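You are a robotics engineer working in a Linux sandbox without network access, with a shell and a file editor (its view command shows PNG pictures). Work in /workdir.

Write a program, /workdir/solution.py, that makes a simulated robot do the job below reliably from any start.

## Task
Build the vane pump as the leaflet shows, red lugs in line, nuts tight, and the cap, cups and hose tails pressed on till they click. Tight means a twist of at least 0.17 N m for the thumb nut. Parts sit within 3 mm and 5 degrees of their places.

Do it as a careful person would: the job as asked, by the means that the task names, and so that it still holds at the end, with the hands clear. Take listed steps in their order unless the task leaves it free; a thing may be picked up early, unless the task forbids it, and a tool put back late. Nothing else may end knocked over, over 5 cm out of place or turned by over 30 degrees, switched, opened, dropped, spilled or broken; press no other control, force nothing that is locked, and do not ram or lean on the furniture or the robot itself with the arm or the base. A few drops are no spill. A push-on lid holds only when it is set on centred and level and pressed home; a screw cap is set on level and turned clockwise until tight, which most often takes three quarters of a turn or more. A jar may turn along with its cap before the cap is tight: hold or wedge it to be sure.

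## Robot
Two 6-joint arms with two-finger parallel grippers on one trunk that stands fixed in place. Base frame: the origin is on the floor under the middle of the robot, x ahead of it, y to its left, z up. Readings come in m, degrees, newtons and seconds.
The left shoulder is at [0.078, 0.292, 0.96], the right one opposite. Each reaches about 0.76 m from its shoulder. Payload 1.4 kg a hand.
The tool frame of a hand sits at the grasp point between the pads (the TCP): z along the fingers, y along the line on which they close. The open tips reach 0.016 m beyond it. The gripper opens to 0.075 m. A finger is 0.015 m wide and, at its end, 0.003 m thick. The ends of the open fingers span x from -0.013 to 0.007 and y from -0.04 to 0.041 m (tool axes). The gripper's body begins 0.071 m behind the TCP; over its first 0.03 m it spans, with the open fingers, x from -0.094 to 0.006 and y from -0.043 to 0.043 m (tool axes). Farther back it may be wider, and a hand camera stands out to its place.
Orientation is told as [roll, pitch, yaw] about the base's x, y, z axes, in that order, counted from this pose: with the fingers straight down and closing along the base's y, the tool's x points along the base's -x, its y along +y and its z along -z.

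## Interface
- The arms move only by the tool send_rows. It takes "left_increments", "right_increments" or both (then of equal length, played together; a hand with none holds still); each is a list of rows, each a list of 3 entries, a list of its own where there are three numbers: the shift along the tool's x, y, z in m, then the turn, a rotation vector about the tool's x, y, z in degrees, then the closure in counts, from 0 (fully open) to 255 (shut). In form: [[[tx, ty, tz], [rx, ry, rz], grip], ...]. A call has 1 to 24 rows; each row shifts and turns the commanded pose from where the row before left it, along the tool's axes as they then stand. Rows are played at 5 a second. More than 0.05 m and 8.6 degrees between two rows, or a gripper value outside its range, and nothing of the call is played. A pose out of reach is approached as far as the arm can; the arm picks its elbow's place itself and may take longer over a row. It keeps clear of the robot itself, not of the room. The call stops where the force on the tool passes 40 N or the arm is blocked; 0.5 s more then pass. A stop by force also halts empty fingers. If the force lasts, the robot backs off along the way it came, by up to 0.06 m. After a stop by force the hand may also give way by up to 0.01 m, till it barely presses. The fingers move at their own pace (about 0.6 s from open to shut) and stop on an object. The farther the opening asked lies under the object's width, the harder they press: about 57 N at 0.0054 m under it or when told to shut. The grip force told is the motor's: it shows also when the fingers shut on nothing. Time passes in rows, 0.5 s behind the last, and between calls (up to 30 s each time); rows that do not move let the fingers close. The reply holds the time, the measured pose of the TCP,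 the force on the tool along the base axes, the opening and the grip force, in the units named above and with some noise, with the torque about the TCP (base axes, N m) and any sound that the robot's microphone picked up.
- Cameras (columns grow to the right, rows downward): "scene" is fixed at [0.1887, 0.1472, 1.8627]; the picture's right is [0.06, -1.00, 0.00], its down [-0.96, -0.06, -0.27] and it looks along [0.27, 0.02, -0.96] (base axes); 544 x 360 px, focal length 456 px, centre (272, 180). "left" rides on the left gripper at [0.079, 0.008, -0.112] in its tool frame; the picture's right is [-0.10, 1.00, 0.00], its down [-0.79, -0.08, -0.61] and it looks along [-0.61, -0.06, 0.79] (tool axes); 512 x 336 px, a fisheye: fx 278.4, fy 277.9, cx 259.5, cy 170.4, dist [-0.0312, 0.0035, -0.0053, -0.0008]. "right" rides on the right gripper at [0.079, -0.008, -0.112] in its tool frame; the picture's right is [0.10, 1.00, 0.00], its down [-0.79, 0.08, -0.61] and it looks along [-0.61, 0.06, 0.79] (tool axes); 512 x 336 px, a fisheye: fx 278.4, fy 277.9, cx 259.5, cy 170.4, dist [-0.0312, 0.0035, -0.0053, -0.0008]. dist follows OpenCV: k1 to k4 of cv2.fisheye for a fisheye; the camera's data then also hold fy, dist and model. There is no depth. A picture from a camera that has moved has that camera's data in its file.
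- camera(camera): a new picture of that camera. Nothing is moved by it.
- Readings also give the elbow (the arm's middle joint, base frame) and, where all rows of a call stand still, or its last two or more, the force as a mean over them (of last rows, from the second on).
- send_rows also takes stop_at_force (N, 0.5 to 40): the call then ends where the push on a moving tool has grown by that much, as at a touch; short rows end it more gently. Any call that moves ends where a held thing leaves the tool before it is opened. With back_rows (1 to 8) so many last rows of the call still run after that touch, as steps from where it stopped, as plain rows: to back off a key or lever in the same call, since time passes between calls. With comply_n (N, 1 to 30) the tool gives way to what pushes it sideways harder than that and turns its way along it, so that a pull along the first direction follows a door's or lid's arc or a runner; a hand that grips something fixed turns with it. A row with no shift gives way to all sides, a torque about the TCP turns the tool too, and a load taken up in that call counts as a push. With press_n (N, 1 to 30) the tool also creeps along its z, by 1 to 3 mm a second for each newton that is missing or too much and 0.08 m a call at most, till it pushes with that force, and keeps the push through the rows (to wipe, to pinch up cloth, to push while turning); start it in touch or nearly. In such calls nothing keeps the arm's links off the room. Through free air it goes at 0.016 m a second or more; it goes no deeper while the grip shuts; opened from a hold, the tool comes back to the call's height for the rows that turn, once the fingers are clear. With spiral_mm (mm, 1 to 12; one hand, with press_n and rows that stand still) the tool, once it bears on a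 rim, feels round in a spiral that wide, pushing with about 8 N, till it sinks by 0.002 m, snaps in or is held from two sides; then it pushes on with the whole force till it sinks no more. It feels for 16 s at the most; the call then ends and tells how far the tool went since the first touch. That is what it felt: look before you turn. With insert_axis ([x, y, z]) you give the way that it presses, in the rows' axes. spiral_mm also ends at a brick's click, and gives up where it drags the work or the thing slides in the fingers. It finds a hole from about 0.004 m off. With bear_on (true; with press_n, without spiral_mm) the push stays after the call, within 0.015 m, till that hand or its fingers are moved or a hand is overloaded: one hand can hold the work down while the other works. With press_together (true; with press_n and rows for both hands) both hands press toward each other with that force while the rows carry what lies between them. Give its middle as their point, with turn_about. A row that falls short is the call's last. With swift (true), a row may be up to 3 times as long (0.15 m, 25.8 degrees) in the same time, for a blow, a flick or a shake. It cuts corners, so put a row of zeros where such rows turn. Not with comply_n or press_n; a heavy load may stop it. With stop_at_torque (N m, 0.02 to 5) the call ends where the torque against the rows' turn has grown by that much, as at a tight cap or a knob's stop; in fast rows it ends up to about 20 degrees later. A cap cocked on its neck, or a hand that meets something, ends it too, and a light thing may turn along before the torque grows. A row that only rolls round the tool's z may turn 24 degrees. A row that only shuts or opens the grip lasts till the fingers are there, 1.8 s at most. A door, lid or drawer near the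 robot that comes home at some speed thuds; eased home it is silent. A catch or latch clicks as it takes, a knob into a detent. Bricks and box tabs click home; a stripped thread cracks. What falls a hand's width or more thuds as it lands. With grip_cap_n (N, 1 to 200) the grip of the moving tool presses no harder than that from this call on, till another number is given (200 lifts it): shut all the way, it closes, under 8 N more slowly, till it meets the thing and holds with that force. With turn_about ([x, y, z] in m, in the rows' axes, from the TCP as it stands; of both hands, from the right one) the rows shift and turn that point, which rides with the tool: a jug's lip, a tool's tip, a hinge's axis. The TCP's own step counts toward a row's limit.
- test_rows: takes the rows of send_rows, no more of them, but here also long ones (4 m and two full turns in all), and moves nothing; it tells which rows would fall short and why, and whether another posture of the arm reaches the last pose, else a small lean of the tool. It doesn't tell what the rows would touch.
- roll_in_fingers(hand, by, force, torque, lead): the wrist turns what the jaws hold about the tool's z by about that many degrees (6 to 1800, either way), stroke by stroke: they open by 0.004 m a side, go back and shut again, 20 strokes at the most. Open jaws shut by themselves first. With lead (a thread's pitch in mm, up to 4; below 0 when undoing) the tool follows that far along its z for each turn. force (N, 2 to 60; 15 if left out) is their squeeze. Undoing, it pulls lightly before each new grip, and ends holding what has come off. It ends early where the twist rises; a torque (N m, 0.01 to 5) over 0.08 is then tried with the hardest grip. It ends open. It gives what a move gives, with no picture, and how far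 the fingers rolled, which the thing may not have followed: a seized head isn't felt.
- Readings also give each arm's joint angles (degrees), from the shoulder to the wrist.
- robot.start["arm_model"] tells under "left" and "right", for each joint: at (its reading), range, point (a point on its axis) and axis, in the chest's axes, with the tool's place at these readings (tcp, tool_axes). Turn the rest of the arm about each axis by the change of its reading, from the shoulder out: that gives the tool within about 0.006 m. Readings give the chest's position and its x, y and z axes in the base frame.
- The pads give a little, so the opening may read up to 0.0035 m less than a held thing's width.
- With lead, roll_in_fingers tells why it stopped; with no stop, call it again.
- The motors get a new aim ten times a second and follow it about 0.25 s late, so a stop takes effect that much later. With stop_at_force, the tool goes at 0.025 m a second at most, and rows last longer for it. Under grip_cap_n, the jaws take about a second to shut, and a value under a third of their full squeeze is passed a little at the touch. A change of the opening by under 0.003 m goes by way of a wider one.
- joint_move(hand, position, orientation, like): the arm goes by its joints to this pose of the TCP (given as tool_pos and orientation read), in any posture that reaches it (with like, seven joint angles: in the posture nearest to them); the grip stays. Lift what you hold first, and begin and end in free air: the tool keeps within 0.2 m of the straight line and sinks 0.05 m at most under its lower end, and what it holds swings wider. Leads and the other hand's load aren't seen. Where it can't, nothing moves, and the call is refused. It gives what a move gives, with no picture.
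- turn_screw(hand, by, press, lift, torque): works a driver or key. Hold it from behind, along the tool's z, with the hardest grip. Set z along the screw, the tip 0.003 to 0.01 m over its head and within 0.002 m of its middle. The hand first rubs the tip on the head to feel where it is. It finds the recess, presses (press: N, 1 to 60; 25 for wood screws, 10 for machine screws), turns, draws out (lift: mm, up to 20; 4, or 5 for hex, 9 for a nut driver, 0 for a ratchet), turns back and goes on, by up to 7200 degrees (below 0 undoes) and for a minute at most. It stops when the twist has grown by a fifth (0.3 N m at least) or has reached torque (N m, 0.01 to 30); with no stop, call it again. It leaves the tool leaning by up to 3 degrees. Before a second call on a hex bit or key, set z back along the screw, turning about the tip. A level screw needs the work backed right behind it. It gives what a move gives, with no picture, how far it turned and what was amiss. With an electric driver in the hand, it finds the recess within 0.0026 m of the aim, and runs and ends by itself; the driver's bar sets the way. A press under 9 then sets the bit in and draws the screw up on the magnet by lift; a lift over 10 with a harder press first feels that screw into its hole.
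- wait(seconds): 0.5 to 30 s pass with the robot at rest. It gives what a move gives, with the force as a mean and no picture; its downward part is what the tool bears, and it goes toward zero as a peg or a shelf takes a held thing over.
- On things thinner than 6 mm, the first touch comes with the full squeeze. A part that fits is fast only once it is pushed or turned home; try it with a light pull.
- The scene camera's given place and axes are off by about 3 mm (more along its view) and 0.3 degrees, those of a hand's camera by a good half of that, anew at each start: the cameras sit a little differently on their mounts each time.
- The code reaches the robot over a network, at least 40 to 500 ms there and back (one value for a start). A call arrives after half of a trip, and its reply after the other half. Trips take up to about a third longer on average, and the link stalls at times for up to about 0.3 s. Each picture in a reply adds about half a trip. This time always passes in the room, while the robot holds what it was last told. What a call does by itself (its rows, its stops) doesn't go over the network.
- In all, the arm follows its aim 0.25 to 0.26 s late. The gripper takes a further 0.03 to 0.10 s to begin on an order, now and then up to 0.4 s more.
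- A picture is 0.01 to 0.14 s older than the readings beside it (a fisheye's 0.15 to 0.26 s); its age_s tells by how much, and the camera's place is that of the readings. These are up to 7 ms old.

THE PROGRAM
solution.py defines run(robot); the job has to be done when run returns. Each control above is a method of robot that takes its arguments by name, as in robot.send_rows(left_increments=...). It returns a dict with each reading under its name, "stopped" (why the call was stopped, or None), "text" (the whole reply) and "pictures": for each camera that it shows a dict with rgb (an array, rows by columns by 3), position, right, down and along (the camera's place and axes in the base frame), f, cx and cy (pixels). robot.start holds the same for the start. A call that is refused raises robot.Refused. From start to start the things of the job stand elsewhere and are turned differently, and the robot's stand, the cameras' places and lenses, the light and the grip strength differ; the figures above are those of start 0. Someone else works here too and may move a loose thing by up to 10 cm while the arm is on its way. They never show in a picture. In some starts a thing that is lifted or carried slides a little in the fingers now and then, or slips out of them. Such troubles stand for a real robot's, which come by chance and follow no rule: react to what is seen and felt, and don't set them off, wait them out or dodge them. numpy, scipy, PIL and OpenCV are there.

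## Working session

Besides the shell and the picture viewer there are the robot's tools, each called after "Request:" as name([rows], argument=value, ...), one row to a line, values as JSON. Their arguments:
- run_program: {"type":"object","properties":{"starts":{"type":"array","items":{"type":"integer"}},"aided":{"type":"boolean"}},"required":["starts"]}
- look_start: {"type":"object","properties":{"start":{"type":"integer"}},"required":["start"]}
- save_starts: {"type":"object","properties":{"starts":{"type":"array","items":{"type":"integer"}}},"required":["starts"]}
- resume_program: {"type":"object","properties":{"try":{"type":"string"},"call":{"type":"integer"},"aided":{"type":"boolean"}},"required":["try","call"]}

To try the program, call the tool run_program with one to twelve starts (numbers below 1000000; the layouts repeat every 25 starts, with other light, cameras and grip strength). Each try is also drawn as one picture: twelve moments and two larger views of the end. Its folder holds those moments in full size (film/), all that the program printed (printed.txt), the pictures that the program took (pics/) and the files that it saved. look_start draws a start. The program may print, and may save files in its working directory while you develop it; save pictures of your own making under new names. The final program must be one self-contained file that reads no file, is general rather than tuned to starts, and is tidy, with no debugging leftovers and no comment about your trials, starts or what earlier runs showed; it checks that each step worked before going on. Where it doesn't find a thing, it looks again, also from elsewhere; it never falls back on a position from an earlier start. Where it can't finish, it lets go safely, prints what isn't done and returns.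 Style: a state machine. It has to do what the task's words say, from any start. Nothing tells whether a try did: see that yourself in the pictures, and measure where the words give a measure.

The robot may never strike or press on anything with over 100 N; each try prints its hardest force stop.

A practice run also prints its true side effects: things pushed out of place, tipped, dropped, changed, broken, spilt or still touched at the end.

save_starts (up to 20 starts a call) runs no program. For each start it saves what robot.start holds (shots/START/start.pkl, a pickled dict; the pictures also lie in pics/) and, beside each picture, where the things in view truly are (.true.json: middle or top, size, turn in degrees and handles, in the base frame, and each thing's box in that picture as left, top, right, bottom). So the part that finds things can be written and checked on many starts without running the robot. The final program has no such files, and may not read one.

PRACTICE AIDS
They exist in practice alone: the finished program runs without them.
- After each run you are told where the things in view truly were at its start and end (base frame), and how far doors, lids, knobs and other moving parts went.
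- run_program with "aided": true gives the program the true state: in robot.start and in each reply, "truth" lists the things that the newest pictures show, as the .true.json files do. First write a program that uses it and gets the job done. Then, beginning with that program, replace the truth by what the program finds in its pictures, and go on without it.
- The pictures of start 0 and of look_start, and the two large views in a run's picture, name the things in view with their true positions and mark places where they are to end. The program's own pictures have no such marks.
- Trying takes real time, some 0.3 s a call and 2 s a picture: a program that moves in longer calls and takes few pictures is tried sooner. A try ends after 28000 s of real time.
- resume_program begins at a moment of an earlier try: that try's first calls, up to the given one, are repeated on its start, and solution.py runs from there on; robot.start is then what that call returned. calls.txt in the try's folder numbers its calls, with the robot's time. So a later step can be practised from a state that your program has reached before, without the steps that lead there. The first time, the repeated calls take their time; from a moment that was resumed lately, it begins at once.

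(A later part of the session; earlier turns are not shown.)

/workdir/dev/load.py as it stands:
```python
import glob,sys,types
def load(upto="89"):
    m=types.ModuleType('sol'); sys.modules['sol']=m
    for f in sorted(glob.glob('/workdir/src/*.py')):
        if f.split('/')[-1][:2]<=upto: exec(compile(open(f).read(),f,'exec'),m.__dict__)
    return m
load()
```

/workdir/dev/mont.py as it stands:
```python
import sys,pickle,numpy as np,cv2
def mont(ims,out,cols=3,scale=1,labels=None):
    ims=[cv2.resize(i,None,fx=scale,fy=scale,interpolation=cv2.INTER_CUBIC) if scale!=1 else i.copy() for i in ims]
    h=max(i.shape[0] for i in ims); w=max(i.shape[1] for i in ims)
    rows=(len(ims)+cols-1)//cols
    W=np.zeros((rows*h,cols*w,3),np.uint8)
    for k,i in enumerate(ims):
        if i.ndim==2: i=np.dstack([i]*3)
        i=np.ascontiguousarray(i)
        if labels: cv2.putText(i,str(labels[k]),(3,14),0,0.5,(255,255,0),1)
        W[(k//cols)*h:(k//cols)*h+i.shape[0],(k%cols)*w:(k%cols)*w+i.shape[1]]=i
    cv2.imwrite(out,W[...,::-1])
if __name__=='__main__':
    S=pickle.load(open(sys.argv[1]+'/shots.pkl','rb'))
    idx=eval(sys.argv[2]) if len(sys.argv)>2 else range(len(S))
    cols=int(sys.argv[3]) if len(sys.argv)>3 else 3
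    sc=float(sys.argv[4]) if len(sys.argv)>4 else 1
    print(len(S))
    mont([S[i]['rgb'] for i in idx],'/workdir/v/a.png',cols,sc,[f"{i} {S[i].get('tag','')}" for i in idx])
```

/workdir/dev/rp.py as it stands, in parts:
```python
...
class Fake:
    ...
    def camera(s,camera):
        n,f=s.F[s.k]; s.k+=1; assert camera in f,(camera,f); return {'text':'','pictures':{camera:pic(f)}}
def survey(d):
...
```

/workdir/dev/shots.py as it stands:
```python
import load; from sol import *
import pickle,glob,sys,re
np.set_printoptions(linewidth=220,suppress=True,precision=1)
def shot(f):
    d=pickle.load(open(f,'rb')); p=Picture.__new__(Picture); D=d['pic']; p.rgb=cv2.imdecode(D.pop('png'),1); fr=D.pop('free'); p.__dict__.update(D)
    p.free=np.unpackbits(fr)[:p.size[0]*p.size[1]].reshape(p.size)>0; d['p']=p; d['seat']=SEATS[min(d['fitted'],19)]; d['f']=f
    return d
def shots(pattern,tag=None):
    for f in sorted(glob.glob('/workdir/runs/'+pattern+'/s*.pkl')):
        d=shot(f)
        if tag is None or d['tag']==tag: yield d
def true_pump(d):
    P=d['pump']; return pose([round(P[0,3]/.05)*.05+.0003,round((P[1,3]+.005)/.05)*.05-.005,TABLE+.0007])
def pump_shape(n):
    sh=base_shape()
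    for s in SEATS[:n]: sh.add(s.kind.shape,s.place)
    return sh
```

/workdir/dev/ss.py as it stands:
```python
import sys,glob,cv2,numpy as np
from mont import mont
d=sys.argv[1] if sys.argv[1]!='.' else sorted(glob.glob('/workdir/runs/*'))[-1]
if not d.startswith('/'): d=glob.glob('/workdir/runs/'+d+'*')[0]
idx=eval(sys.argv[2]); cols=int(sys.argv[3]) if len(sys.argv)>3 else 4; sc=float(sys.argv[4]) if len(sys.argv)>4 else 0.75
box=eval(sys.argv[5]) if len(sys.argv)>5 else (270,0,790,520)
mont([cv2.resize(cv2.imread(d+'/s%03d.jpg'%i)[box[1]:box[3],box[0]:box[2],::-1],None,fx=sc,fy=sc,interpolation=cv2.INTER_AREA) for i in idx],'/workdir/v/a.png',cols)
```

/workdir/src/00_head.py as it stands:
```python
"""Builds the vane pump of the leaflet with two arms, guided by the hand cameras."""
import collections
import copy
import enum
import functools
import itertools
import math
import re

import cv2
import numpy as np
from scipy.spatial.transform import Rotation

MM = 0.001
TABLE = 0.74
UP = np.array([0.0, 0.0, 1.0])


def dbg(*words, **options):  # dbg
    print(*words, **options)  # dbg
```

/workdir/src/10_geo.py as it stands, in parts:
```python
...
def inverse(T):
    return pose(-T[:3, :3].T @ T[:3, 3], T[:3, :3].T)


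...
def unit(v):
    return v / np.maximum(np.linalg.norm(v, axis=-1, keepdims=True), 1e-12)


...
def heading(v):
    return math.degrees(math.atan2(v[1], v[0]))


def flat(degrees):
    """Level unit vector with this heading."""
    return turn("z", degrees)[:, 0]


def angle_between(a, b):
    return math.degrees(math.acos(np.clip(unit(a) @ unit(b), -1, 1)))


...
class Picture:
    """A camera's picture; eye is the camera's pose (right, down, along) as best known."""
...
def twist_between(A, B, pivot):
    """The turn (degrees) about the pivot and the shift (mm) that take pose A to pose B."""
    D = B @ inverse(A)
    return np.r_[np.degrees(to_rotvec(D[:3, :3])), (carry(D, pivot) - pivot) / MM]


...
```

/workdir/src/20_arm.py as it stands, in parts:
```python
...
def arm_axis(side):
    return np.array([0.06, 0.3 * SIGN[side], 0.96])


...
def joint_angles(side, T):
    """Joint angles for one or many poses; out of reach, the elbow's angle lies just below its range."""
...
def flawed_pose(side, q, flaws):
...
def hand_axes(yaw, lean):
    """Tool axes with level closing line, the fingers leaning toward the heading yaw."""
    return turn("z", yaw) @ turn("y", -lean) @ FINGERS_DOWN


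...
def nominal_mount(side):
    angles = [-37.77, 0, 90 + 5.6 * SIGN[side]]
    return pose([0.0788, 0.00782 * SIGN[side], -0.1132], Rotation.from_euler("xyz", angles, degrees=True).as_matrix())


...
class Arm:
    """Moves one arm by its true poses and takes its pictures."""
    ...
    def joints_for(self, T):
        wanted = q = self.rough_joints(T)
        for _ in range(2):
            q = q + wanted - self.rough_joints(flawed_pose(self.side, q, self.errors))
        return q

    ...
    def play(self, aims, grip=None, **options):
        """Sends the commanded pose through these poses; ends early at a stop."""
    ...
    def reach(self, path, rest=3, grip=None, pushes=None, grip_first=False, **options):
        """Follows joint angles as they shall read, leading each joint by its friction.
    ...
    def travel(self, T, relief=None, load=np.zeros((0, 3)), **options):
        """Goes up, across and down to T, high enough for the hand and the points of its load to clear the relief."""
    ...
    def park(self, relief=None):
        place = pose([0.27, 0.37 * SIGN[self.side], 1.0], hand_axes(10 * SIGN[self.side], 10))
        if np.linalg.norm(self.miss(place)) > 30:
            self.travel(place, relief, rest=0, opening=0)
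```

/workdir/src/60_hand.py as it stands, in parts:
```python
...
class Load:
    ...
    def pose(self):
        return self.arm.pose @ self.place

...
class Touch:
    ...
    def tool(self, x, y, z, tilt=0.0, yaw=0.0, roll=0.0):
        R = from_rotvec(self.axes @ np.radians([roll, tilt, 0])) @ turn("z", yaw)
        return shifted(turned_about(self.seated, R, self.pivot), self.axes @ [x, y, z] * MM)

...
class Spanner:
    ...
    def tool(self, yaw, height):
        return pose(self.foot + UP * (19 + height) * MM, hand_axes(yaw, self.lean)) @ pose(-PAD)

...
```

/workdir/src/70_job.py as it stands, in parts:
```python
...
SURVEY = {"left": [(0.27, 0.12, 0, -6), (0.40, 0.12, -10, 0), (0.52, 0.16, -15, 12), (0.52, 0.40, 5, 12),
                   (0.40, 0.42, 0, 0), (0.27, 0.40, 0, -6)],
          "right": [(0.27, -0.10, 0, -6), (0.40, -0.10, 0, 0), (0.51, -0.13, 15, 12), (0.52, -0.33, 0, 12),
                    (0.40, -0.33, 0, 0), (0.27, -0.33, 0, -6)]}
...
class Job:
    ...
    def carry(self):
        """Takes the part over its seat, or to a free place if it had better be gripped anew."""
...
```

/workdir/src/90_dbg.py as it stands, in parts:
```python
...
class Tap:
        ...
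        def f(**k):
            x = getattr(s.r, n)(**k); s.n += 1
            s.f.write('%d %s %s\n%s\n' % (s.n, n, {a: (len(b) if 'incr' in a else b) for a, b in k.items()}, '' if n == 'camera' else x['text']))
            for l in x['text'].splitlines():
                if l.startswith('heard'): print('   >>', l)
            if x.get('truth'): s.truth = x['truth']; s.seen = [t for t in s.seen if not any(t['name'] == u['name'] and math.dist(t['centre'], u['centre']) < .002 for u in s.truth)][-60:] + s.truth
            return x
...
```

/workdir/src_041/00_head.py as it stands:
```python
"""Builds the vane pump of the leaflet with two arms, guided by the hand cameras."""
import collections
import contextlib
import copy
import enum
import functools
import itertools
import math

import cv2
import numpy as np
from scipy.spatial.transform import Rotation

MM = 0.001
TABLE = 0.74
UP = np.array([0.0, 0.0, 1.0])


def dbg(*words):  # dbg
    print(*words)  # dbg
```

View /workdir/v/a.png

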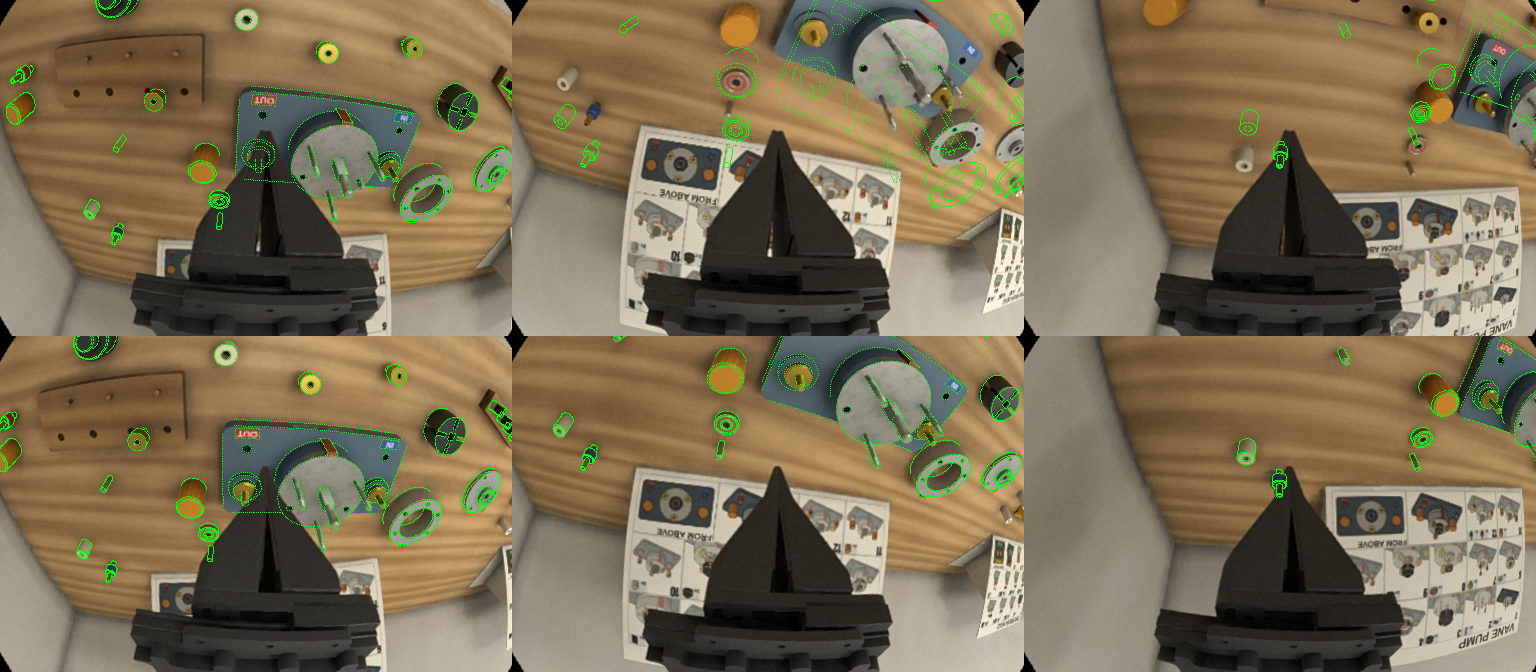

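```bash
cd /workdir/dev; cat > g6.py <<'EOF'
from rp import *
r,arms,B,P0=survey('/workdir/runs/045_start32'); a=arms[1]
for x,y,yaw,lean in SURVEY['right']: print(list(a.joints_for(pose([x,y,.925],hand_axes(yaw,lean))).round(1)))
for n in range(75,84): print(r.C[n]['head'][:200],r.C[n].get('t'),r.C[n].get('rightq'),r.C[n].get('rightf'))
print([l for l in r.C[77]['text'].splitlines() if not l.startswith('left')])
EOF
python g6.py; cat build.py; grep -n "^7[5-9] \|^8[0-2] " ../runs/045_start32/calls.txt
```

```text
[np.float64(35.4), np.float64(20.0), np.float64(95.1), np.float64(74.1), np.float64(88.3), np.float64(34.3)]
[np.float64(27.1), np.float64(42.1), np.float64(59.6), np.float64(82.5), np.float64(91.8), np.float64(26.1)]
[np.float64(20.5), np.float64(63.5), np.float64(18.9), np.float64(89.6), np.float64(92.9), np.float64(4.4)]
[np.float64(-3.0), np.float64(49.8), np.float64(45.0), np.float64(77.2), np.float64(91.2), np.float64(-4.0)]
[np.float64(-3.7), np.float64(29.5), np.float64(80.0), np.float64(74.7), np.float64(92.0), np.float64(-4.8)]
[np.float64(-5.4), np.float64(6.8), np.float64(111.7), np.float64(71.9), np.float64(92.6), np.float64(-6.4)]
75 send_rows {'right_increments': 9} 148.4 [27.1 42.1 59.4 82.4 91.5 26.4] [-1.5 -0.7 -0.8]
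76 camera {'camera': 'right'} None None None
77 send_rows {'right_increments': 9} 151.1 [20.5 66.1 21.8 88.6 93.   4.7] [4.9 2.1 0.5]
78 camera {'camera': 'right'} None None None
79 send_rows {'right_increments': 2} 152.3 [20.5 62.8 24.4 86.1 93.   4.8] [-5.6 -2.  -0.9]
80 send_rows {'right_increments': 8} 154.6 [-3.1 48.3 45.6 76.7 91.4 -3.9] [-5.1 -0.6 -1. ]
81 camera {'camera': 'right'} None None None
82 send_rows {'right_increments': 8} 157.1 [-3.7 29.6 79.4 74.4 91.9 -4.6] [ 3.3 -0.5 -0.4]
83 camera {'camera': 'right'} None None None
["77 send_rows {'right_increments': 9}", 'time: 151.1', 'right_tool_pos: [0.5063, -0.1381, 0.8934]', 'right_orientation: [-2.7, -3.7, 15.8]', 'right_wrist_force: [4.9, 2.1, 0.5]', 'right_mean force: [2.48, 1.19, -0.43]', 'right_wrist_torque: [0.01, 0.06, -0.01]', 'right_gripper_width: 0.0', 'right_grasp_force: 0.1', 'right_joint angles: [20.5, 66.1, 0.0, 21.8, 88.6, 93.0, 4.7]', 'right_elbow: [0.3051, -0.2081, 1.0671]', "right joints allow a turn about the tool's z of: [110.0, -120.0]", 'chest position: [-0.0, -0.0002, 0.9601]', 'chest axes: [[1.0, 0.0, 0.0], [0.0, 1.0, 0.0], [0.0, 0.0, 1.0]]']
import glob,sys,re
final=len(sys.argv)>1; out=''
for f in sorted(glob.glob('/workdir/src/*.py')):
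    if final and 'dbg' in f: continue
    out+=open(f).read()
if final:
    out=''.join(l for l in out.splitlines(True) if not re.match(r'\s*dbg\w*\(',l) and '# dbg' not in l)
    out=re.sub(r'\n{4,}','\n\n\n',out); assert 'dbg' not in out
compile(out,'solution.py','exec'); open('/workdir/solution.py','w').write(out); print(len(out.splitlines()),'lines')
75:75 148.4 s send_rows
76:76 148.5 s camera
77:77 151.1 s send_rows
78:78 151.2 s camera
79:79 152.3 s send_rows
80:80 154.6 s send_rows
81:81 154.8 s camera
82:82 157.1 s send_rows
```

```bash
cd /workdir; cat > dev/x1.py <<'EOF'


np.set_printoptions(linewidth=250, suppress=True, precision=1)
def run(robot):
    a = Arm(robot, "right"); Arm(robot, "left").park()
    A, B, C, D = np.array([[27.1, 42.1, 59.6, 82.5, 91.8, 26.1], [20.5, 62, 25, 86, 92.9, 4.4], [-3, 49.8, 45, 77.2, 91.2, -4], [20, 50, 60, 45, 92, 4]])
    def go(q, pace, ease):
        s = a.joints; n = math.ceil(np.abs(q - s).max() / pace); t = np.linspace(0, 1, n + 1)[1:]
        if ease: n = math.ceil(n * 1.5); t = np.linspace(0, 1, n + 1)[1:]; t = t * t * (3 - 2 * t)
        t0 = a.reply["time"]; a.reach([s + (q - s) * x for x in t], 0); out = ['%d rows %.1fs' % (n, a.reply["time"] - t0), (a.joints - q)[:4]]
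        for _ in range(5):
            r = robot.camera(camera="right"); p = Picture(r["pictures"]["right"]); out.append((joint_angles("right", p.eye @ inverse(nominal_mount("right"))) - q)[1:4])
        print(pace, ease, *out); a.play([a.aim]); print('   then', (a.joints - q)[:4], a.reply["time"] - t0, [k for k in r if k != "pictures"][:3])
    a.travel(flawed_pose("right", A, a.errors))
    for pace, ease in ((6, 0), (6, 1), (3, 1)):
        for q in (B, C, D, A): go(q, pace, ease)
EOF
cat src/00_head.py src/10_geo.py src/20_arm.py dev/x1.py > solution.py
```

```text
(no output)
```

Request:
run_program(starts=[32], aided=true)

```text
start 32: the program ran to its end; ended at 62 s after 86 calls; force stops 0; side effects: none; picture: runs/046_start32/film.png
truly, at the start (base frame, m): slotted rotor middle [0.413, 0.169, 0.755], turned 88.0 degrees; cylinder ring middle [0.573, 0.182, 0.755], turned 89.0 degrees; end plate middle [0.517, 0.352, 0.75], turned 126.0 degrees; carbon vane middle [0.389, 0.35, 0.763], turned -22.0 degrees; carbon vane middle [0.377, 0.32, 0.763], turned -22.0 degrees; carbon vane middle [0.365, 0.29, 0.763], turned -22.0 degrees; carbon vane middle [0.353, 0.261, 0.763], turned -22.0 degrees; dowel pin middle [0.516, -0.278, 0.754], turned 31.0 degrees; ball bearing middle [0.613, -0.144, 0.744], turned 7.0 degrees; felt filter middle [0.355, -0.118, 0.753], turned -31.0 degrees; felt filter middle [0.657, -0.374, 0.753], turned -53.0 degrees; thumb nut middle [0.381, -0.033, 0.752], turned -33.0 degrees; thumb nut middle [0.354, 0.066, 0.752], turned 95.0 degrees; thumb nut middle [0.442, -0.211, 0.769], turned -167.0 degrees; blue hose tail middle [0.706, -0.332, 0.761], turned 69.0 degrees; red hose tail middle [0.401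, -0.425, 0.761], turned 0.0 degrees
truly, at the end (base frame, m): slotted rotor middle [0.413, 0.169, 0.755], turned 88.0 degrees; cylinder ring middle [0.573, 0.182, 0.755], turned 89.0 degrees; end plate middle [0.517, 0.352, 0.75], turned 126.0 degrees; carbon vane middle [0.389, 0.35, 0.763], turned -22.0 degrees; carbon vane middle [0.377, 0.32, 0.763], turned -22.0 degrees; carbon vane middle [0.365, 0.29, 0.763], turned -22.0 degrees; carbon vane middle [0.353, 0.261, 0.763], turned -22.0 degrees; dowel pin middle [0.65, -0.142, 0.754], turned -161.0 degrees; dowel pin middle [0.516, -0.278, 0.754], turned 31.0 degrees; ball bearing middle [0.613, -0.144, 0.744], turned 7.0 degrees; felt filter middle [0.355, -0.118, 0.753], turned -31.0 degrees; felt filter middle [0.657, -0.374, 0.753], turned -53.0 degrees; thumb nut middle [0.381, -0.033, 0.752], turned -33.0 degrees; thumb nut middle [0.354, 0.066, 0.752], turned 95.0 degrees; thumb nut middle [0.442, -0.211, 0.769], turned -167.0 degrees; blue hose tail middle [0.706, -0.332, 0.761], turned 69.0 degrees
6 0 6 rows 1.8s [ 0.1  1.9 -3.   2.7] [ 2.2 -3.   2.9] [ 3.5 -3.   2.5] [ 3.6 -3.   2.6] [ 2.7 -3.   1.8] [ 2.7 -3.   1.8]
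   then [ 0.1  2.7 -3.   1.6] 3.700000000000001 ['stopped', 'text', 'taken']
6 0 4 rows 1.9s [-0.1 -0.6  1.4 -2. ] [-0.7  2.4 -1.6] [-0.7  2.4 -1.3] [-0.7  2.9 -1.3] [-0.7  2.9 -1.3] [-0.7  2.8 -1.3]
   then [-0.2 -0.7  2.4 -1.4] 3.8999999999999986 ['stopped', 'text', 'taken']
6 0 6 rows 1.9s [ 0.1  0.3 -0.7  0.4] [ 0.3 -0.6  0.4] [ 0.3 -0.7  0.4] [ 0.3 -0.7  0.4] [ 0.3 -0.6  0.4] [ 0.3 -0.6  0.4]
   then [ 0.3  0.3 -0.5  0.3] 3.900000000000002 ['stopped', 'text', 'taken']
6 0 7 rows 2.0s [ 0.1  0.7 -0.5  0.5] [ 0.4 -0.2  0.4] [ 0.4 -0.2  0.3] [ 0.4 -0.3  0.4] [ 0.4 -0.3  0.4] [ 0.4 -0.3  0.4]
   then [ 0.1  0.6 -0.6  0.5] 4.0 ['stopped', 'text', 'taken']
6 1 9 rows 2.4s [ 0.   0.8 -0.9  0.6] [ 0.2  0.1 -0.2] [ 0.2 -0.3 -0.1] [ 0.2 -0.3 -0.1] [ 0.2 -0.1 -0.2] [ 0.1  0.2 -0.2]
   then [ 0.   0.2  0.1 -0.1] 4.399999999999999 ['stopped', 'text', 'taken']
6 1 6 rows 1.8s [-0.1  0.9  0.3 -0.2] [1.  0.5 0.2] [0.5 1.3 0.1] [0.5 0.9 0.1] [0.6 0.4 0.2] [0.6 0.3 0.1]
   then [-0.1  0.5  0.4  0.1] 3.8000000000000007 ['stopped', 'text', 'taken']
6 1 9 rows 2.5s [ 0.  -1.1  0.1 -0.3] [-1.  -0.1 -0.1] [-1.  -0.1 -0.1] [-1.  -0.1 -0.1] [-1.  -0.1 -0.1] [-1.  -0.1 -0.1]
   then [ 0.  -1.   0.  -0.1] 4.599999999999998 ['stopped', 'text', 'taken']
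6 1 11 rows 2.9s [-0.1  0.5 -0.9  0.2] [ 0.5 -0.8  0.3] [ 0.5 -0.8  0.3] [ 0.5 -0.8  0.3] [ 0.5 -0.8  0.2] [ 0.5 -0.8  0.2]
   then [-0.1  0.5 -0.9  0.2] 4.800000000000004 ['stopped', 'text', 'taken']
3 1 18 rows 4.2s [ 0.   0.8 -1.3  0.2] [ 0.8 -1.3  0.3] [ 0.9 -1.1  0.4] [ 0.9 -0.9  0.3] [ 0.9 -0.9  0.3] [ 0.9 -1.   0.3]
   then [ 0.1  1.2 -1.6  0.6] 6.199999999999996 ['stopped', 'text', 'taken']
3 1 12 rows 3.1s [ 0.   0.4  1.9 -0.3] [ 0.5  1.3 -0.1] [0.6 0.3 0. ] [ 0.5  1.2 -0.1] [0.6 0.5 0. ] [0.6 0.5 0. ]
   then [-0.1  0.7  0.4  0. ] 5.0 ['stopped', 'text', 'taken']
3 1 17 rows 4.1s [ 0.  -1.  -0.6  0.4] [-0.9 -0.8  0.5] [-0.9 -0.7  0.5] [-0.9 -0.7  0.5] [-0.9 -0.7  0.5] [-0.9 -0.7  0.5]
   then [ 0.  -0.9 -0.8  0.5] 6.0 ['stopped', 'text', 'taken']
3 1 20 rows 4.7s [-0.   0.2 -0.2  0.1] [ 0.1 -0.   0.1] [ 0.1 -0.   0.1] [ 0.1 -0.   0.1] [ 0.1 -0.   0.1] [ 0.1 -0.   0.1]
   then [-0.   0.2 -0.2  0.1] 6.800000000000004 ['stopped', 'text', 'taken']
```

```bash
cd /workdir/dev; cat > g7.py <<'EOF'
import cv2,glob,json,numpy as np
F=sorted((f for f in glob.glob('/workdir/runs/046_start32/pics/*right.png') if '/000_' not in f),key=lambda f:int(f.split('/')[-1].split('_')[0]))
for k in range(0,len(F),5):
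    G=[cv2.imread(f,0) for f in F[k:k+5]]; J=[json.load(open(f[:-3]+'json')) for f in F[k:k+5]]; out=[]
    for g,j in zip(G,J):
        t=G[-1][30:110,150:370]; m=cv2.matchTemplate(np.pad(g,((60,0),(0,0)),'edge'),t,cv2.TM_CCOEFF_NORMED); y,x=np.unravel_index(m.argmax(),m.shape)
        out.append('%+3d,%+3d(%.1f)'%(x-150,y-90,np.degrees(np.arcsin(j['along'][2])-np.arcsin(J[-1]['along'][2]))))
    print(k//5,*out)
EOF
python g7.py; sed -n 4,12p ../runs/046_start32/calls.txt
```

```text
0  -1,+13(-0.6)  -1,+12(-1.5)  +0,+10(-1.8)  +0, +7(-0.0)  +0, +0(0.0)
1  -2,+21(0.6)  -3,+24(0.2)  -2,+15(-0.1)  -1, +7(-0.2)  +0, +0(0.0)
2  +1, +0(0.0)  +0, +0(0.0)  +0, +0(0.0)  +0, +0(0.0)  +0, +0(0.0)
3  +0, +1(0.0)  +0, +0(-0.0)  +0, +0(-0.0)  +0, +0(0.0)  +0, +0(0.0)
4  -1,-34(0.2)  +0,-27(0.4)  +0,-18(0.4)  +0, -9(0.4)  +0, +0(0.0)
5  -3,+30(-0.7)  -3,+30(-0.8)  -3,+22(-0.5)  -1,+12(-0.1)  +0, +0(0.0)
6  +0, +0(0.0)  +0, +0(0.0)  +0, +0(0.0)  +0, +0(0.0)  +0, +0(0.0)
7  +0, +0(0.0)  +0, +0(0.0)  +0, +0(0.0)  +0, +0(0.0)  +0, +0(0.0)
8  +0,-16(0.4)  +0, -7(0.0)  +0, +0(0.0)  +0, +0(0.0)  +0, +0(0.0)
9  -5,+34(-0.6)  -4,+24(0.1)  -1,+10(-0.5)  -1, +5(-0.0)  +0, +0(0.0)
10  +0, +0(0.0)  +0, +0(0.0)  +0, +0(0.0)  +0, +0(0.0)  +0, +0(0.0)
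11  +0, +0(0.0)  +0, +0(0.0)  +0, +0(0.0)  +0, +0(0.0)  +0, +0(0.0)
4 7.0 s camera
5 7.3 s camera
6 7.5 s camera
7 7.7 s camera
8 7.9 s camera
9 8.8 s send_rows
10 10.7 s send_rows
11 10.8 s camera
12 11.1 s camera
```

```bash
cd /workdir/dev
cat > g8.py <<'EOF'
from shots import *
from g3 import calls
R=[]
for d in shots(sys.argv[1],'over'):
    p=d['p']; q=joint_angles(d['side'],p.reading); tw=twist_between(d['pump'],d['poses'][1],p.tool[:3,3]); f=flat(heading(p.tool[:3,3]-arm_axis(d['side']))); s=np.cross(UP,f)
    if '47' in d['f'][-15:-8] and d['fitted']>=11: continue
    R.append([q[2],tw[:3]@s,tw[3:]@f,tw[3:]@s,tw[5],q[3],q[1]])
R=np.array(R)
for a,b in((0,28),(28,32),(32,36),(36,40),(40,45),(45,50),(50,60),(60,75),(75,200)):
    X=R[(R[:,0]>=a)&(R[:,0]<b)]
    if len(X): print(a,b,len(X),'pitch,radial,side,z mean',X[:,1:5].mean(0),'rms',np.sqrt((X[:,1:5]**2).mean(0)))
print(R[R[:,0]<36])
EOF
python g8.py '045_*'; sed -n 85,122p ../runs/045_start47/log.txt | cut -c1-180 | grep -v settle
```

```text
0 28 2 pitch,radial,side,z mean [-0.2  4.1  0.5  1.1] rms [0.3 5.9 0.9 2. ]
28 32 4 pitch,radial,side,z mean [-0.4  1.7  1.8  1.7] rms [0.7 4.2 2.3 3. ]
32 36 9 pitch,radial,side,z mean [-0.1  0.5  0.7  0. ] rms [0.3 1.4 1.4 0.7]
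36 40 11 pitch,radial,side,z mean [-0.1 -0.6  1.  -0.6] rms [0.2 1.4 1.6 0.9]
40 45 13 pitch,radial,side,z mean [ 0.  -0.9  0.8 -0.4] rms [0.2 1.5 1.4 1. ]
45 50 16 pitch,radial,side,z mean [-0.  -1.   0.9 -0.7] rms [0.2 1.4 1.8 1. ]
50 60 35 pitch,radial,side,z mean [-0.1 -1.1  0.7 -0.5] rms [0.2 1.6 1.4 1. ]
60 75 31 pitch,radial,side,z mean [-0.1 -0.9  0.7 -0.5] rms [0.2 1.  1.4 0.8]
75 200 12 pitch,radial,side,z mean [-0.1 -0.3  0.5  0.2] rms [0.2 0.8 1.3 0.9]
[[26.8  0.  -0.2 -0.2 -0.5 67.9 66.3]
 [31.5 -0.1 -0.8  0.8  0.1 38.5 71.4]
 [35.6 -0.1 -0.7 -0.8  0.1 35.5 70.4]
 [28.4 -1.4  8.3  4.1  5.9 69.2 66.3]
 [27.5 -0.5  8.4  1.3  2.8 71.1 67. ]
 [33.2 -0.3  2.6  1.3  0.5 55.7 67.3]
 [33.2 -0.3 -0.2  2.9 -0.6 56.9 66.1]
 [32.6 -0.5 -0.4  0.8  0.3 74.4 63.7]
 [33.2 -0.1  2.   1.3  1.  56.7 67.5]
 [33.   0.2  1.4  1.6 -1.1 56.5 65.1]
 [33.2  0.1  1.5 -1.4 -0.3 56.1 66.1]
 [35.6 -0.1 -1.4  0.9 -0.8 61.8 61.7]
 [31.9 -0.1 -0.4  0.2 -0.1 64.1 64.2]
 [36.  -0.3 -0.4 -0.3  1.1 81.9 58.7]
 [28.8 -0.1 -0.2  2.1  0.9 63.  65.2]]
   try (0, 2.5) [-4.1  2.9 -0.4] [ 5.3  3.9 -0.6] [ 1.4  3.9 -0.4  0.3 -0.   0.1]
     hover [ 0.6  0.3 -3.8]
   try (0, -2.5) [-3.5 -2.9  0.2] [ 6.2 -2.6 -1.2] [ 1.2 -2.6 -6.9 -0.3 -0.1 -0.2]
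   sink [ 1.2 -2.7  0.2 -0.3 -0.2 -0.1] h 0.6 [ 1.4 -0.1  4.7]
# RELEASE t 222.4 call 120 cpu 37 rss 197
   release [ 1.2 -2.7  0.2 -0.3 -0.2 -0.1] h 0.6
# CHECK t 226.7 call 123 cpu 37 rss 197
   pump 0.77/512 [ 0.1  0.1  0.2 -2.4  1.4 -0.1]
   heights -0.1:0.39 3.4:0.28 5.2:0.32 7.7:0.22 11.4:0.26 11.9:0.27
     shot 13 check
   seen h -0.1 score 0.39 TRUTH [1.  2.1 0.6] foot 40 tilt 0 yaw -48.0
   check None None False False BAD
# PUSH t 226.7 call 124 cpu 37 rss 197
   fingertips left (-30, (30, 6)) 2.3
   pump 0.71/452 [ 0.   0.1 -0.  -2.2  1.9 -2. ]
   heights -0.9:0.64 1.1:0.41 5.3:0.30 7.2:0.25 10.0:0.22 11.7:0.22
     shot 14 check
   seen h -0.9 score 0.64 TRUTH [1.  2.1 0.6] foot 40 tilt 0 yaw -48.0
   press 4 [ 1.9 -1.9 -2.6 -0.3 -0.2 -0. ] [ 3.7 -1.5  2. ] False
   press 8 [ 2.6 -3.1 -7.7 -0.3 -0.2 -0.2] [-0.7  0.7  5.8] False
   press 12 [  4.1  -3.8 -14.8  -0.3  -0.2   0.1] [-0.5  0.1  8.8] False
   felt [  6.7  -4.4 -10.7  -0.6   0.1  -0.1]
# CHECK t 251.7 call 137 cpu 37 rss 197
   pump 0.73/407 [ 0.  -0.  -0.  -2.   1.7 -0.7]
   heights -0.4:0.59 1.8:0.36 5.1:0.27 6.7:0.27 10.0:0.21 11.6:0.25
     shot 15 check
   seen h -0.4 score 0.59 TRUTH [2.  2.1 0.6] foot 40 tilt 0 yaw -49.0
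   check -0.39791558203028377 -10.65020217745194 False False BAD
# SEARCH t 251.7 call 138 cpu 38 rss 197
   SEARCH 18 of 19 gone [] new []
   truth [('dowel pin', [572.0, 67.0, 814.0], 8), ('dowel pin', [572.0, 67.0, 806.0], 8), ('dowel pin', [577.0, 62.0, 806.0], 1), ('dowel pin', [567.0, 64.0, 806.0], 8), ('dowel pi
# INSPECT t 286.1 call 165 cpu 60 rss 197
   fingertips left (-30, (30, 6)) 2.3
```

```bash
cd /workdir; grep -n "^##\|pump 0\|stroke\|spanner\|check \|TRUTH" runs/045_start47/log.txt | awk -F: '$1>385 && $1<560' | cut -c1-175 | awk '!/stroke/ || NR%5==0 || /tq 0.[1-9]/' | head -60
```

```text
390:   spanner 1.8 lean 40 40..-80
399:   stroke 40..-80 [ 0.7 -0.3  2.9] [ 2.3  0.  -2.7] lag 0.1 tq 0.09 [-8.3 -0.2 -2.7] w 20.7 32 turned 358
403:   stroke 40..-80 [0.7 0.1 1.1] [ 2.3 -1.5  0.7] lag 0.2 tq 0.13 [-7.7  1.6  0.7] w 20.7 33 turned 597
406:   stroke 40..-80 [-0.9  0.4  1. ] [ 2.4 -0.2  1.7] lag 0.8 tq 0.08 [ 1.9 -0.1 -0.4] w 20.7 32 turned 956
411:   stroke 40..-80 [ 0.3 -0.1 -0.4] [ 2.3 -1.2  0.1] lag 0.9 tq 0.10 [-5.1  0.5  0.1] w 20.7 33 turned 1553
415:   stroke 40..-80 [ 0.2 -0.5 -3.5] [ 2.4 -1.5  5.5] lag 0.8 tq 0.11 [-4.8  0.7 -0.4] w 20.9 33 turned 1791
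422:   stroke -12..-28 [-1.6  1.  -2.8] [0.7 0.8 0.4] lag 2.0 tq 0.26 [ 0.2 -0.7  0.2] w 20.7 44 turned 2121
423:   stroke -12..-28 [-1.1  0.6 -0.9] [ 0.1  1.3 -1. ] lag 2.1 tq 0.31 [-3.5  1.2  0.4] w 20.7 45 turned 2135
425:   pump 0.71/224 [-0.1 -0.  -0.5 -1.9  2.5 -1. ]
428:   seen h 0.5 score 0.74 TRUTH [1.2 2.2 1. ] foot 90 tilt 0 yaw 121.0
429:   check 0.5460908844696633 None True False OK
431:## 10 thumb nut right [5.  2.  3.1 0. ] [  1.  31. 142. -41.  91.   2.] at [ 457.9 -291.4  751.3] rest 0 
439:## 10 thumb nut right [4.5 1.4 3.1 0. ] [ -2.  26. 155. -50.  88.   0.] at [ 403.6 -307.3  751.2] rest 0 
457:   pump 0.59/356 [-0.2  0.1 -0.1 -2.6  0.7 -0.7]
468:   spanner 2.4 lean 55 90..0
470:   stroke 90..0 [-0.3 -0.4  5.7] [1.6 0.1 1.4] lag 0.9 tq 0.10 [ 0.4 -4.3 -1.1] w 20.7 33 turned 0
472:   stroke 90..0 [0.5 1.6 7.4] [1.6 0.  1.4] lag 0.8 tq 0.10 [ 0.8 -1.7 -0.1] w 20.7 33 turned 89
477:   stroke 90..0 [-0.1  0.5  3.3] [ 0.8  0.3 -2.3] lag 0.5 tq 0.11 [-3.  -4.6  0.3] w 20.7 33 turned 357
480:   stroke 90..0 [-0.6 -0.3  0.9] [ 0.9 -0.   0.7] lag 0.5 tq 0.06 [-2.3 -4.3  0.3] w 20.7 32 turned 536
488:   stroke 90..0 [-0.8  1.   3.9] [ 1.5 -0.3  1.2] lag 0.4 tq 0.06 [-3.7 -6.   0.7] w 20.7 33 turned 983
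503:   stroke 90..0 [0.3 2.4 6.3] [ 4.6 -4.6  0.8] lag -0.2 tq 0.04 [-1.7 -4.5  0.4] w 20.7 33 turned 1432
512:   stroke 90..0 [1.3 2.8 7.4] [ 4.6 -4.7 -2.1] lag -0.7 tq 0.11 [ 3.2  2.3 -0.2] w 20.7 32 turned 1883
521:   stroke 53..37 [-1.2 -0.9 -6.8] [ 1.3 -3.1 -2.9] lag 1.0 tq 0.23 [ 2.7  1.4 -0.4] w 20.7 44 turned 2161
522:   stroke 53..37 [ 1.2 -0.7  2.1] [ 1.5 -2.9  3.2] lag 1.3 tq 0.31 [-0.9 -2.  -2.3] w 20.7 42 turned 2176
524:   pump 0.48/363 [ 0.2 -0.3  1.4  0.4 -2.2 -0.7]
527:   seen h -0.7 score 0.62 TRUTH [ 0.4 -2.8  1. ] foot 90 tilt 0 yaw -14.0
528:   check -0.7131471806297585 None True False OK
530:## 11 thumb nut right [4.9 2.3 2.5 0. ] [26. 81. 38.  8. 87. -1.] at [674.5  16.8 753. ] rest 0 
550:   pump 0.45/651 [ 0.4 -0.4 -1.1 -0.5  0.1 -0.6]
```

```bash
cd /workdir; grep -n "^##\|^# \|held\|closed\|try\|at 0\|hover 0\|down" runs/045_start31/log.txt | head -42 | cut -c1-165; cd dev; python ss.py 045_start31 '[1,2,3,4,5,7,8,9]' 4 0.75 '(330,100,730,500)'
```

```text
1:# SURVEY t 0.0 call 0 cpu 0 rss 90
3:# CHOOSE t 63.8 call 41 cpu 31 rss 198
4:## 0 dowel pin left [1.2 0.3 0.9 0. ] [ 44.  36. 111.   2.  87.   1.] at [381.5 -14.5 753.6] rest 0 
5:# APPROACH t 63.8 call 41 cpu 31 rss 198
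6:   hover 0.49 0.52/61 [-0.   0.5 -1.3 -0.7] miss [-1.2  1.3 -1.3]
8:# GRASP t 94.9 call 43 cpu 31 rss 198
12:   at 0.55/61 [0.  0.5 0.4 0.5]
14:   closed 6.4 49.0 [-0.7  0.7 -0.2]
15:   held 0.64/18 [ 0.1 -0.2 -0.  -1.2 -0.2 -0.5] 0.73/19 [ 0.2 -3.9 -0.  -0.6 -0.2 -0. ]
16:     shot 2 held
17:# CARRY t 104.1 call 51 cpu 31 rss 198
19:# INSERT t 108.6 call 52 cpu 31 rss 198
20:   held 0.79/18 [-0.  -0.   0.   0.1  0.1  0.1] 0.84/19 [-0.  -2.8  0.   0.5  0.1  0.7]
27:   try (0, 0) [-3.2  1.1 -0.7] [ 3.8 -0.5 -0.4] [ 4.4 -1.1 -1.2 -1.1  0.3 -0.1]
30:   try (-2, 0) [-6.3  1.2 -0.7] [ 1.2  0.3 -0.7] [ 5.1 -0.7 -1.7 -0.8  0.  -0.1]
32:   try (0, 2.5) [-3.8  1.6 -0.8] [ 1.6  3.  -0.7] [ 5.5  1.6 -1.5 -1.   0.3 -0.2]
35:   try (0, -2.5) [-2.8 -1.7 -0.5] [ 8.  -2.  -0.4] [ 7.3 -2.4 -1.  -1.3  0.1  0.1]
36:# CARRY t 143.8 call 74 cpu 32 rss 198
38:# INSERT t 148.2 call 76 cpu 32 rss 198
39:   held 0.91/18 [ 0.1 -0.1 -0.  -0.2 -0.1 -0.1] 0.94/18 [ 0.1 -1.3 -0.   0.  -0.1  0.1]
46:   try (0, 0) [-3.9  0.5 -1. ] [ 4.7  2.4 -1.7] [  0.4  -0.4 -11.2   0.2  -0.   -0.1]
47:# RELEASE t 158.2 call 83 cpu 32 rss 198
49:# CHECK t 162.2 call 86 cpu 32 rss 198
55:# CHOOSE t 162.2 call 87 cpu 32 rss 198
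56:## 1 dowel pin right [1.4 0.3 1.1 0. ] [ 33.  33. 117.  -3.  90.   3.] at [426.1 -65.7 753.7] rest 0 
57:# APPROACH t 162.2 call 87 cpu 33 rss 198
58:   hover 0.68 0.73/61 [ 0.  -0.   0.5 -0.3] miss [-0.5  0.  -0.5]
60:# GRASP t 170.9 call 91 cpu 33 rss 198
63:   at 0.51/61 [ 0.  -0.6 -0.5  0.8]
65:   closed 6.4 47.8 [ 1.2  0.9 -0.3]
66:   held 0.74/19 [-0.  -0.2  0.  -1.6  0.1 -0.8] 0.74/19 [-0.1 -2.3  0.  -1.4  0.1 -0.7]
67:     shot 8 held
68:# CARRY t 178.8 call 98 cpu 33 rss 198
70:# INSERT t 183.3 call 99 cpu 33 rss 198
71:   held 0.71/19 [-0.1 -0.   0.1 -0.2  0.2 -0. ] 0.74/19 [-0.3 -3.1  0.1 -0.3  0.3  1.8]
78:   try (0, 0) [-3.1 -1.4  0.4] [ 2.1 -1.6 -2.8] [ -1.1  -4.  -10.6   0.    0.2  -0.5]
79:# RELEASE t 193.4 call 106 cpu 33 rss 198
81:# CHECK t 197.4 call 109 cpu 33 rss 198
87:# CHOOSE t 197.4 call 110 cpu 34 rss 198
88:## 2 slotted rotor left [1.5 0.4 1.1 0. ] [-12.  53.  78.  22. 104.  31.] at [570.9 425.  754.3] rest 0 
89:# APPROACH t 197.4 call 110 cpu 34 rss 198
90:   hover 0.64 0.81/218 [-0.3 -1.8 -3.3  1.6] miss [ 0.6 -0.6  0.9]
```

View /workdir/v/a.png

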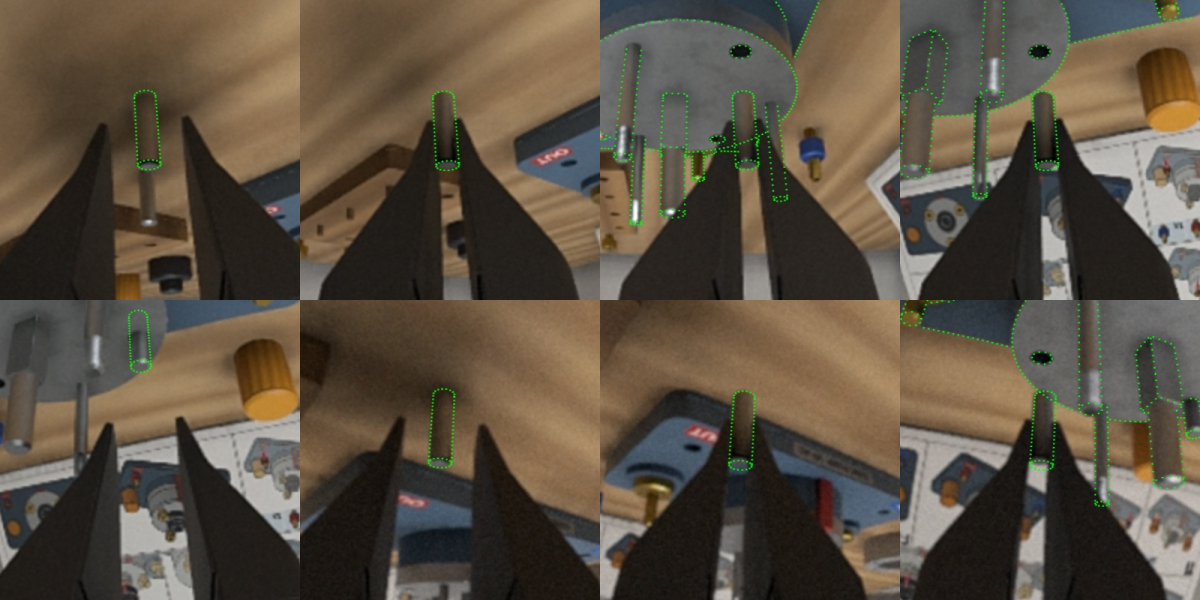

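```bash
cd /workdir/dev; cat > g9.py <<'EOF'
from shots import *
prev=None
for d in shots(sys.argv[1]):
    if d['tag'] not in('held','over','down'): prev=None; continue
    k=d['seat'].kind; p=d['p']; L=d['poses'][0]; est=carry(L,k.middle); c=[t for t in d['truth'] if t['name']==k.name]
    if not c: continue
    t=min(c,key=lambda t:math.dist(t['centre'],est)); tr=np.array(t['centre'])
    if d['tag']=='over': tr=carry(d['poses'][1]@inverse(true_pump(d)),tr)
    f=unit(np.cross(p.tool[:3,1],UP)); A=np.array([f,np.cross(UP,f),UP]); e=A@(est-tr)/MM; pl=A@(est-p.tool[:3,3])/MM
    tilt=angle_between(L[:3,2]*np.sign(L[2,2]),UP)
    if prev is not None and (np.linalg.norm(pl-prev[0])>2 or np.linalg.norm(e[[0,2]])>3.5 or abs(t['tilt']-tilt)>4):
        print(d['f'][-16:-4],d['tag'],k.name[-5:],'believed move',pl-prev[0],'err',e,'before',prev[1],'tilt %.0f true %.0f'%(tilt,t['tilt']))
    prev=pl,e
EOF
python g9.py '045_*' | grep -v "^t33/s0[4-9]\|ring"; grep -c "left the tool" ../runs/045_*/log.txt | tr '\n' ' ' | sed 's/..\/runs\/045_start//g;s/\/log.txt//g'
```

```text
start25/s062 down b nut believed move [ 0.4  0.  -0.6] err [ 3.7 -3.  -0.3] before [2.3 2.3 0.1] tilt 90 true 89
start25/s066 over b nut believed move [17.9 -0.3 -0.3] err [-0.2 -0.8  0.4] before [ 3.5 -1.6  1.4] tilt 1 true 1
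start26/s003 over l pin believed move [0.5 0.  4.5] err [-0.9 -0.1  3.2] before [-5.1  1.7 -0.6] tilt 0 true 1
start26/s004 over l pin believed move [ -3.1   0.1 -15.7] err [ -4.5  -0.4 -12.1] before [-0.9 -0.1  3.2] tilt 5 true 1
start26/s005 down l pin believed move [2.  0.1 0.3] err [ -5.8  -1.  -11.4] before [ -4.5  -0.4 -12.1] tilt 0 true 6
start26/s009 over l pin believed move [ 0.4  0.4 -9. ] err [ 1.5  1.  -8.1] before [-4.6 -5.2  0.9] tilt 0 true 2
start26/s010 down l pin believed move [ 2.4 -0.4  2.3] err [-0.6 -2.7 -6. ] before [ 1.5  1.  -8.1] tilt 1 true 3
start26/s051 down  vane believed move [-0.1  0.5 -0.1] err [-2.7 -3.1 -2.5] before [-0.3 -3.   3.8] tilt 1 true 1
start26/s055 over  vane believed move [-1.4 -2.9 -0.2] err [-1.1 -5.9 -4.8] before [-3.7 -3.2 -0.4] tilt 3 true 2
start26/s056 over  vane believed move [0.  2.  1.8] err [ 0.7 -0.4  0.8] before [-1.1 -5.9 -4.8] tilt 4 true 4
start31/s045 over  vane believed move [ 0.6 -0.2  2.9] err [ 0.7 -0.2  3.1] before [ 1.1  1.7 -0.2] tilt 1 true 0
start33/s034 over  vane believed move [-0.2  0.4 -9.2] err [ 1.7  0.4 -9.8] before [ 1.3 -3.9  1.5] tilt 1 true 1
start33/s035 down  vane believed move [ 0.1 -0.8  0.2] err [ 2.8 -1.  -9. ] before [ 1.7  0.4 -9.8] tilt 0 true 1
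start33/s039 over  vane believed move [ 0.3  0.6 -0.2] err [-6.4 -0.5  6.1] before [-5.2  0.1  8. ] tilt 1 true 89
start33/s040 over  vane believed move [ -0.3  -0.5 -14.5] err [ -7.9  -0.2 -11.1] before [-6.4 -0.5  6.1] tilt 0 true 72
start33/s041 down  vane believed move [-0.1  0.2  0. ] err [ -7.5  -0.1 -10.7] before [ -7.9  -0.2 -11.1] tilt 0 true 72
start33/s045 over  vane believed move [0.2 0.6 0.1] err [-5.5  0.1  5.6] before [-3.8 -0.4  7.6] tilt 1 true 90
start33/s046 over  vane believed move [-0.5  0.1 -0.6] err [-5.6  0.3  5.7] before [-5.5  0.1  5.6] tilt 0 true 89
start33/s047 over  vane believed move [ 0.7 -0.6  1.2] err [-6.6 -0.5  3.5] before [-5.6  0.3  5.7] tilt 2 true 73
start33/s048 over  vane believed move [0.  0.8 2.8] err [-6.2  0.1  5.7] before [-6.6 -0.5  3.5] tilt 2 true 75
start33/s049 down  vane believed move [ 0.  -0.2 -0.4] err [-4.9 -1.2  6.3] before [-6.2  0.1  5.7] tilt 1 true 76
start33/s053 over  vane believed move [0.4 0.  0.1] err [-3.6  0.3  3.9] before [-2.5  0.1  4.9] tilt 1 true 90
start33/s054 over  vane believed move [-0.   0.1  0.4] err [-3.9  0.2  5.2] before [-3.6  0.3  3.9] tilt 1 true 89
start33/s055 over  vane believed move [ 0.7  0.2 -0.1] err [-4.1 -0.2  1.7] before [-3.9  0.2  5.2] tilt 1 true 74
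start33/s056 over  vane believed move [-0.2  0.1  0. ] err [-5.1  0.3  1.7] before [-4.1 -0.2  1.7] tilt 1 true 74
start33/s057 down  vane believed move [ 0.7 -0.4  1.1] err [-1.9 -1.3  3.5] before [-5.1  0.3  1.7] tilt 0 true 74
start37/s006 down l pin believed move [0.  0.1 0.1] err [ 3.9  0.2 -0. ] before [ 2.8  0.1 -1.8] tilt 0 true 1
start39/s003 over l pin believed move [-1.  -0.7 -0.3] err [ 2.2  0.1 -0.6] before [0.8 2.8 0.6] tilt 0 true 5
start41/s038 down  vane believed move [-2.5  0.  -1. ] err [-0.4  2.   2.1] before [1.1 0.4 1.8] tilt 1 true 1
start47/s003 down l pin believed move [0.2 0.6 0.5] err [-3.5 -0.8  1. ] before [-2.9  1.6 -0. ] tilt 1 true 0
start47/s030 over  vane believed move [ 0.7 -0.3  4. ] err [ 1.9 -0.1  3. ] before [ 1.7 -1.   1.5] tilt 0 true 0
start47/s031 over  vane believed move [-0.5  0.2 -0.2] err [1.3 0.2 3.4] before [ 1.9 -0.1  3. ] tilt 1 true 1
start48/s070 down b nut believed move [27.9  0.3 21.6] err [3.5 2.4 0.3] before [-1.7  0.7  1.8] tilt 90 true 91
start48/s074 over b nut believed move [17.5 -0.5 -3. ] err [-0.  -0.2  0. ] before [ 0.4 -0.7  1.9] tilt 0 true 1
25:0 26:0 29:2 31:0 32:0 33:0 37:0 39:0 41:0 45:0 47:0 48:0 
```

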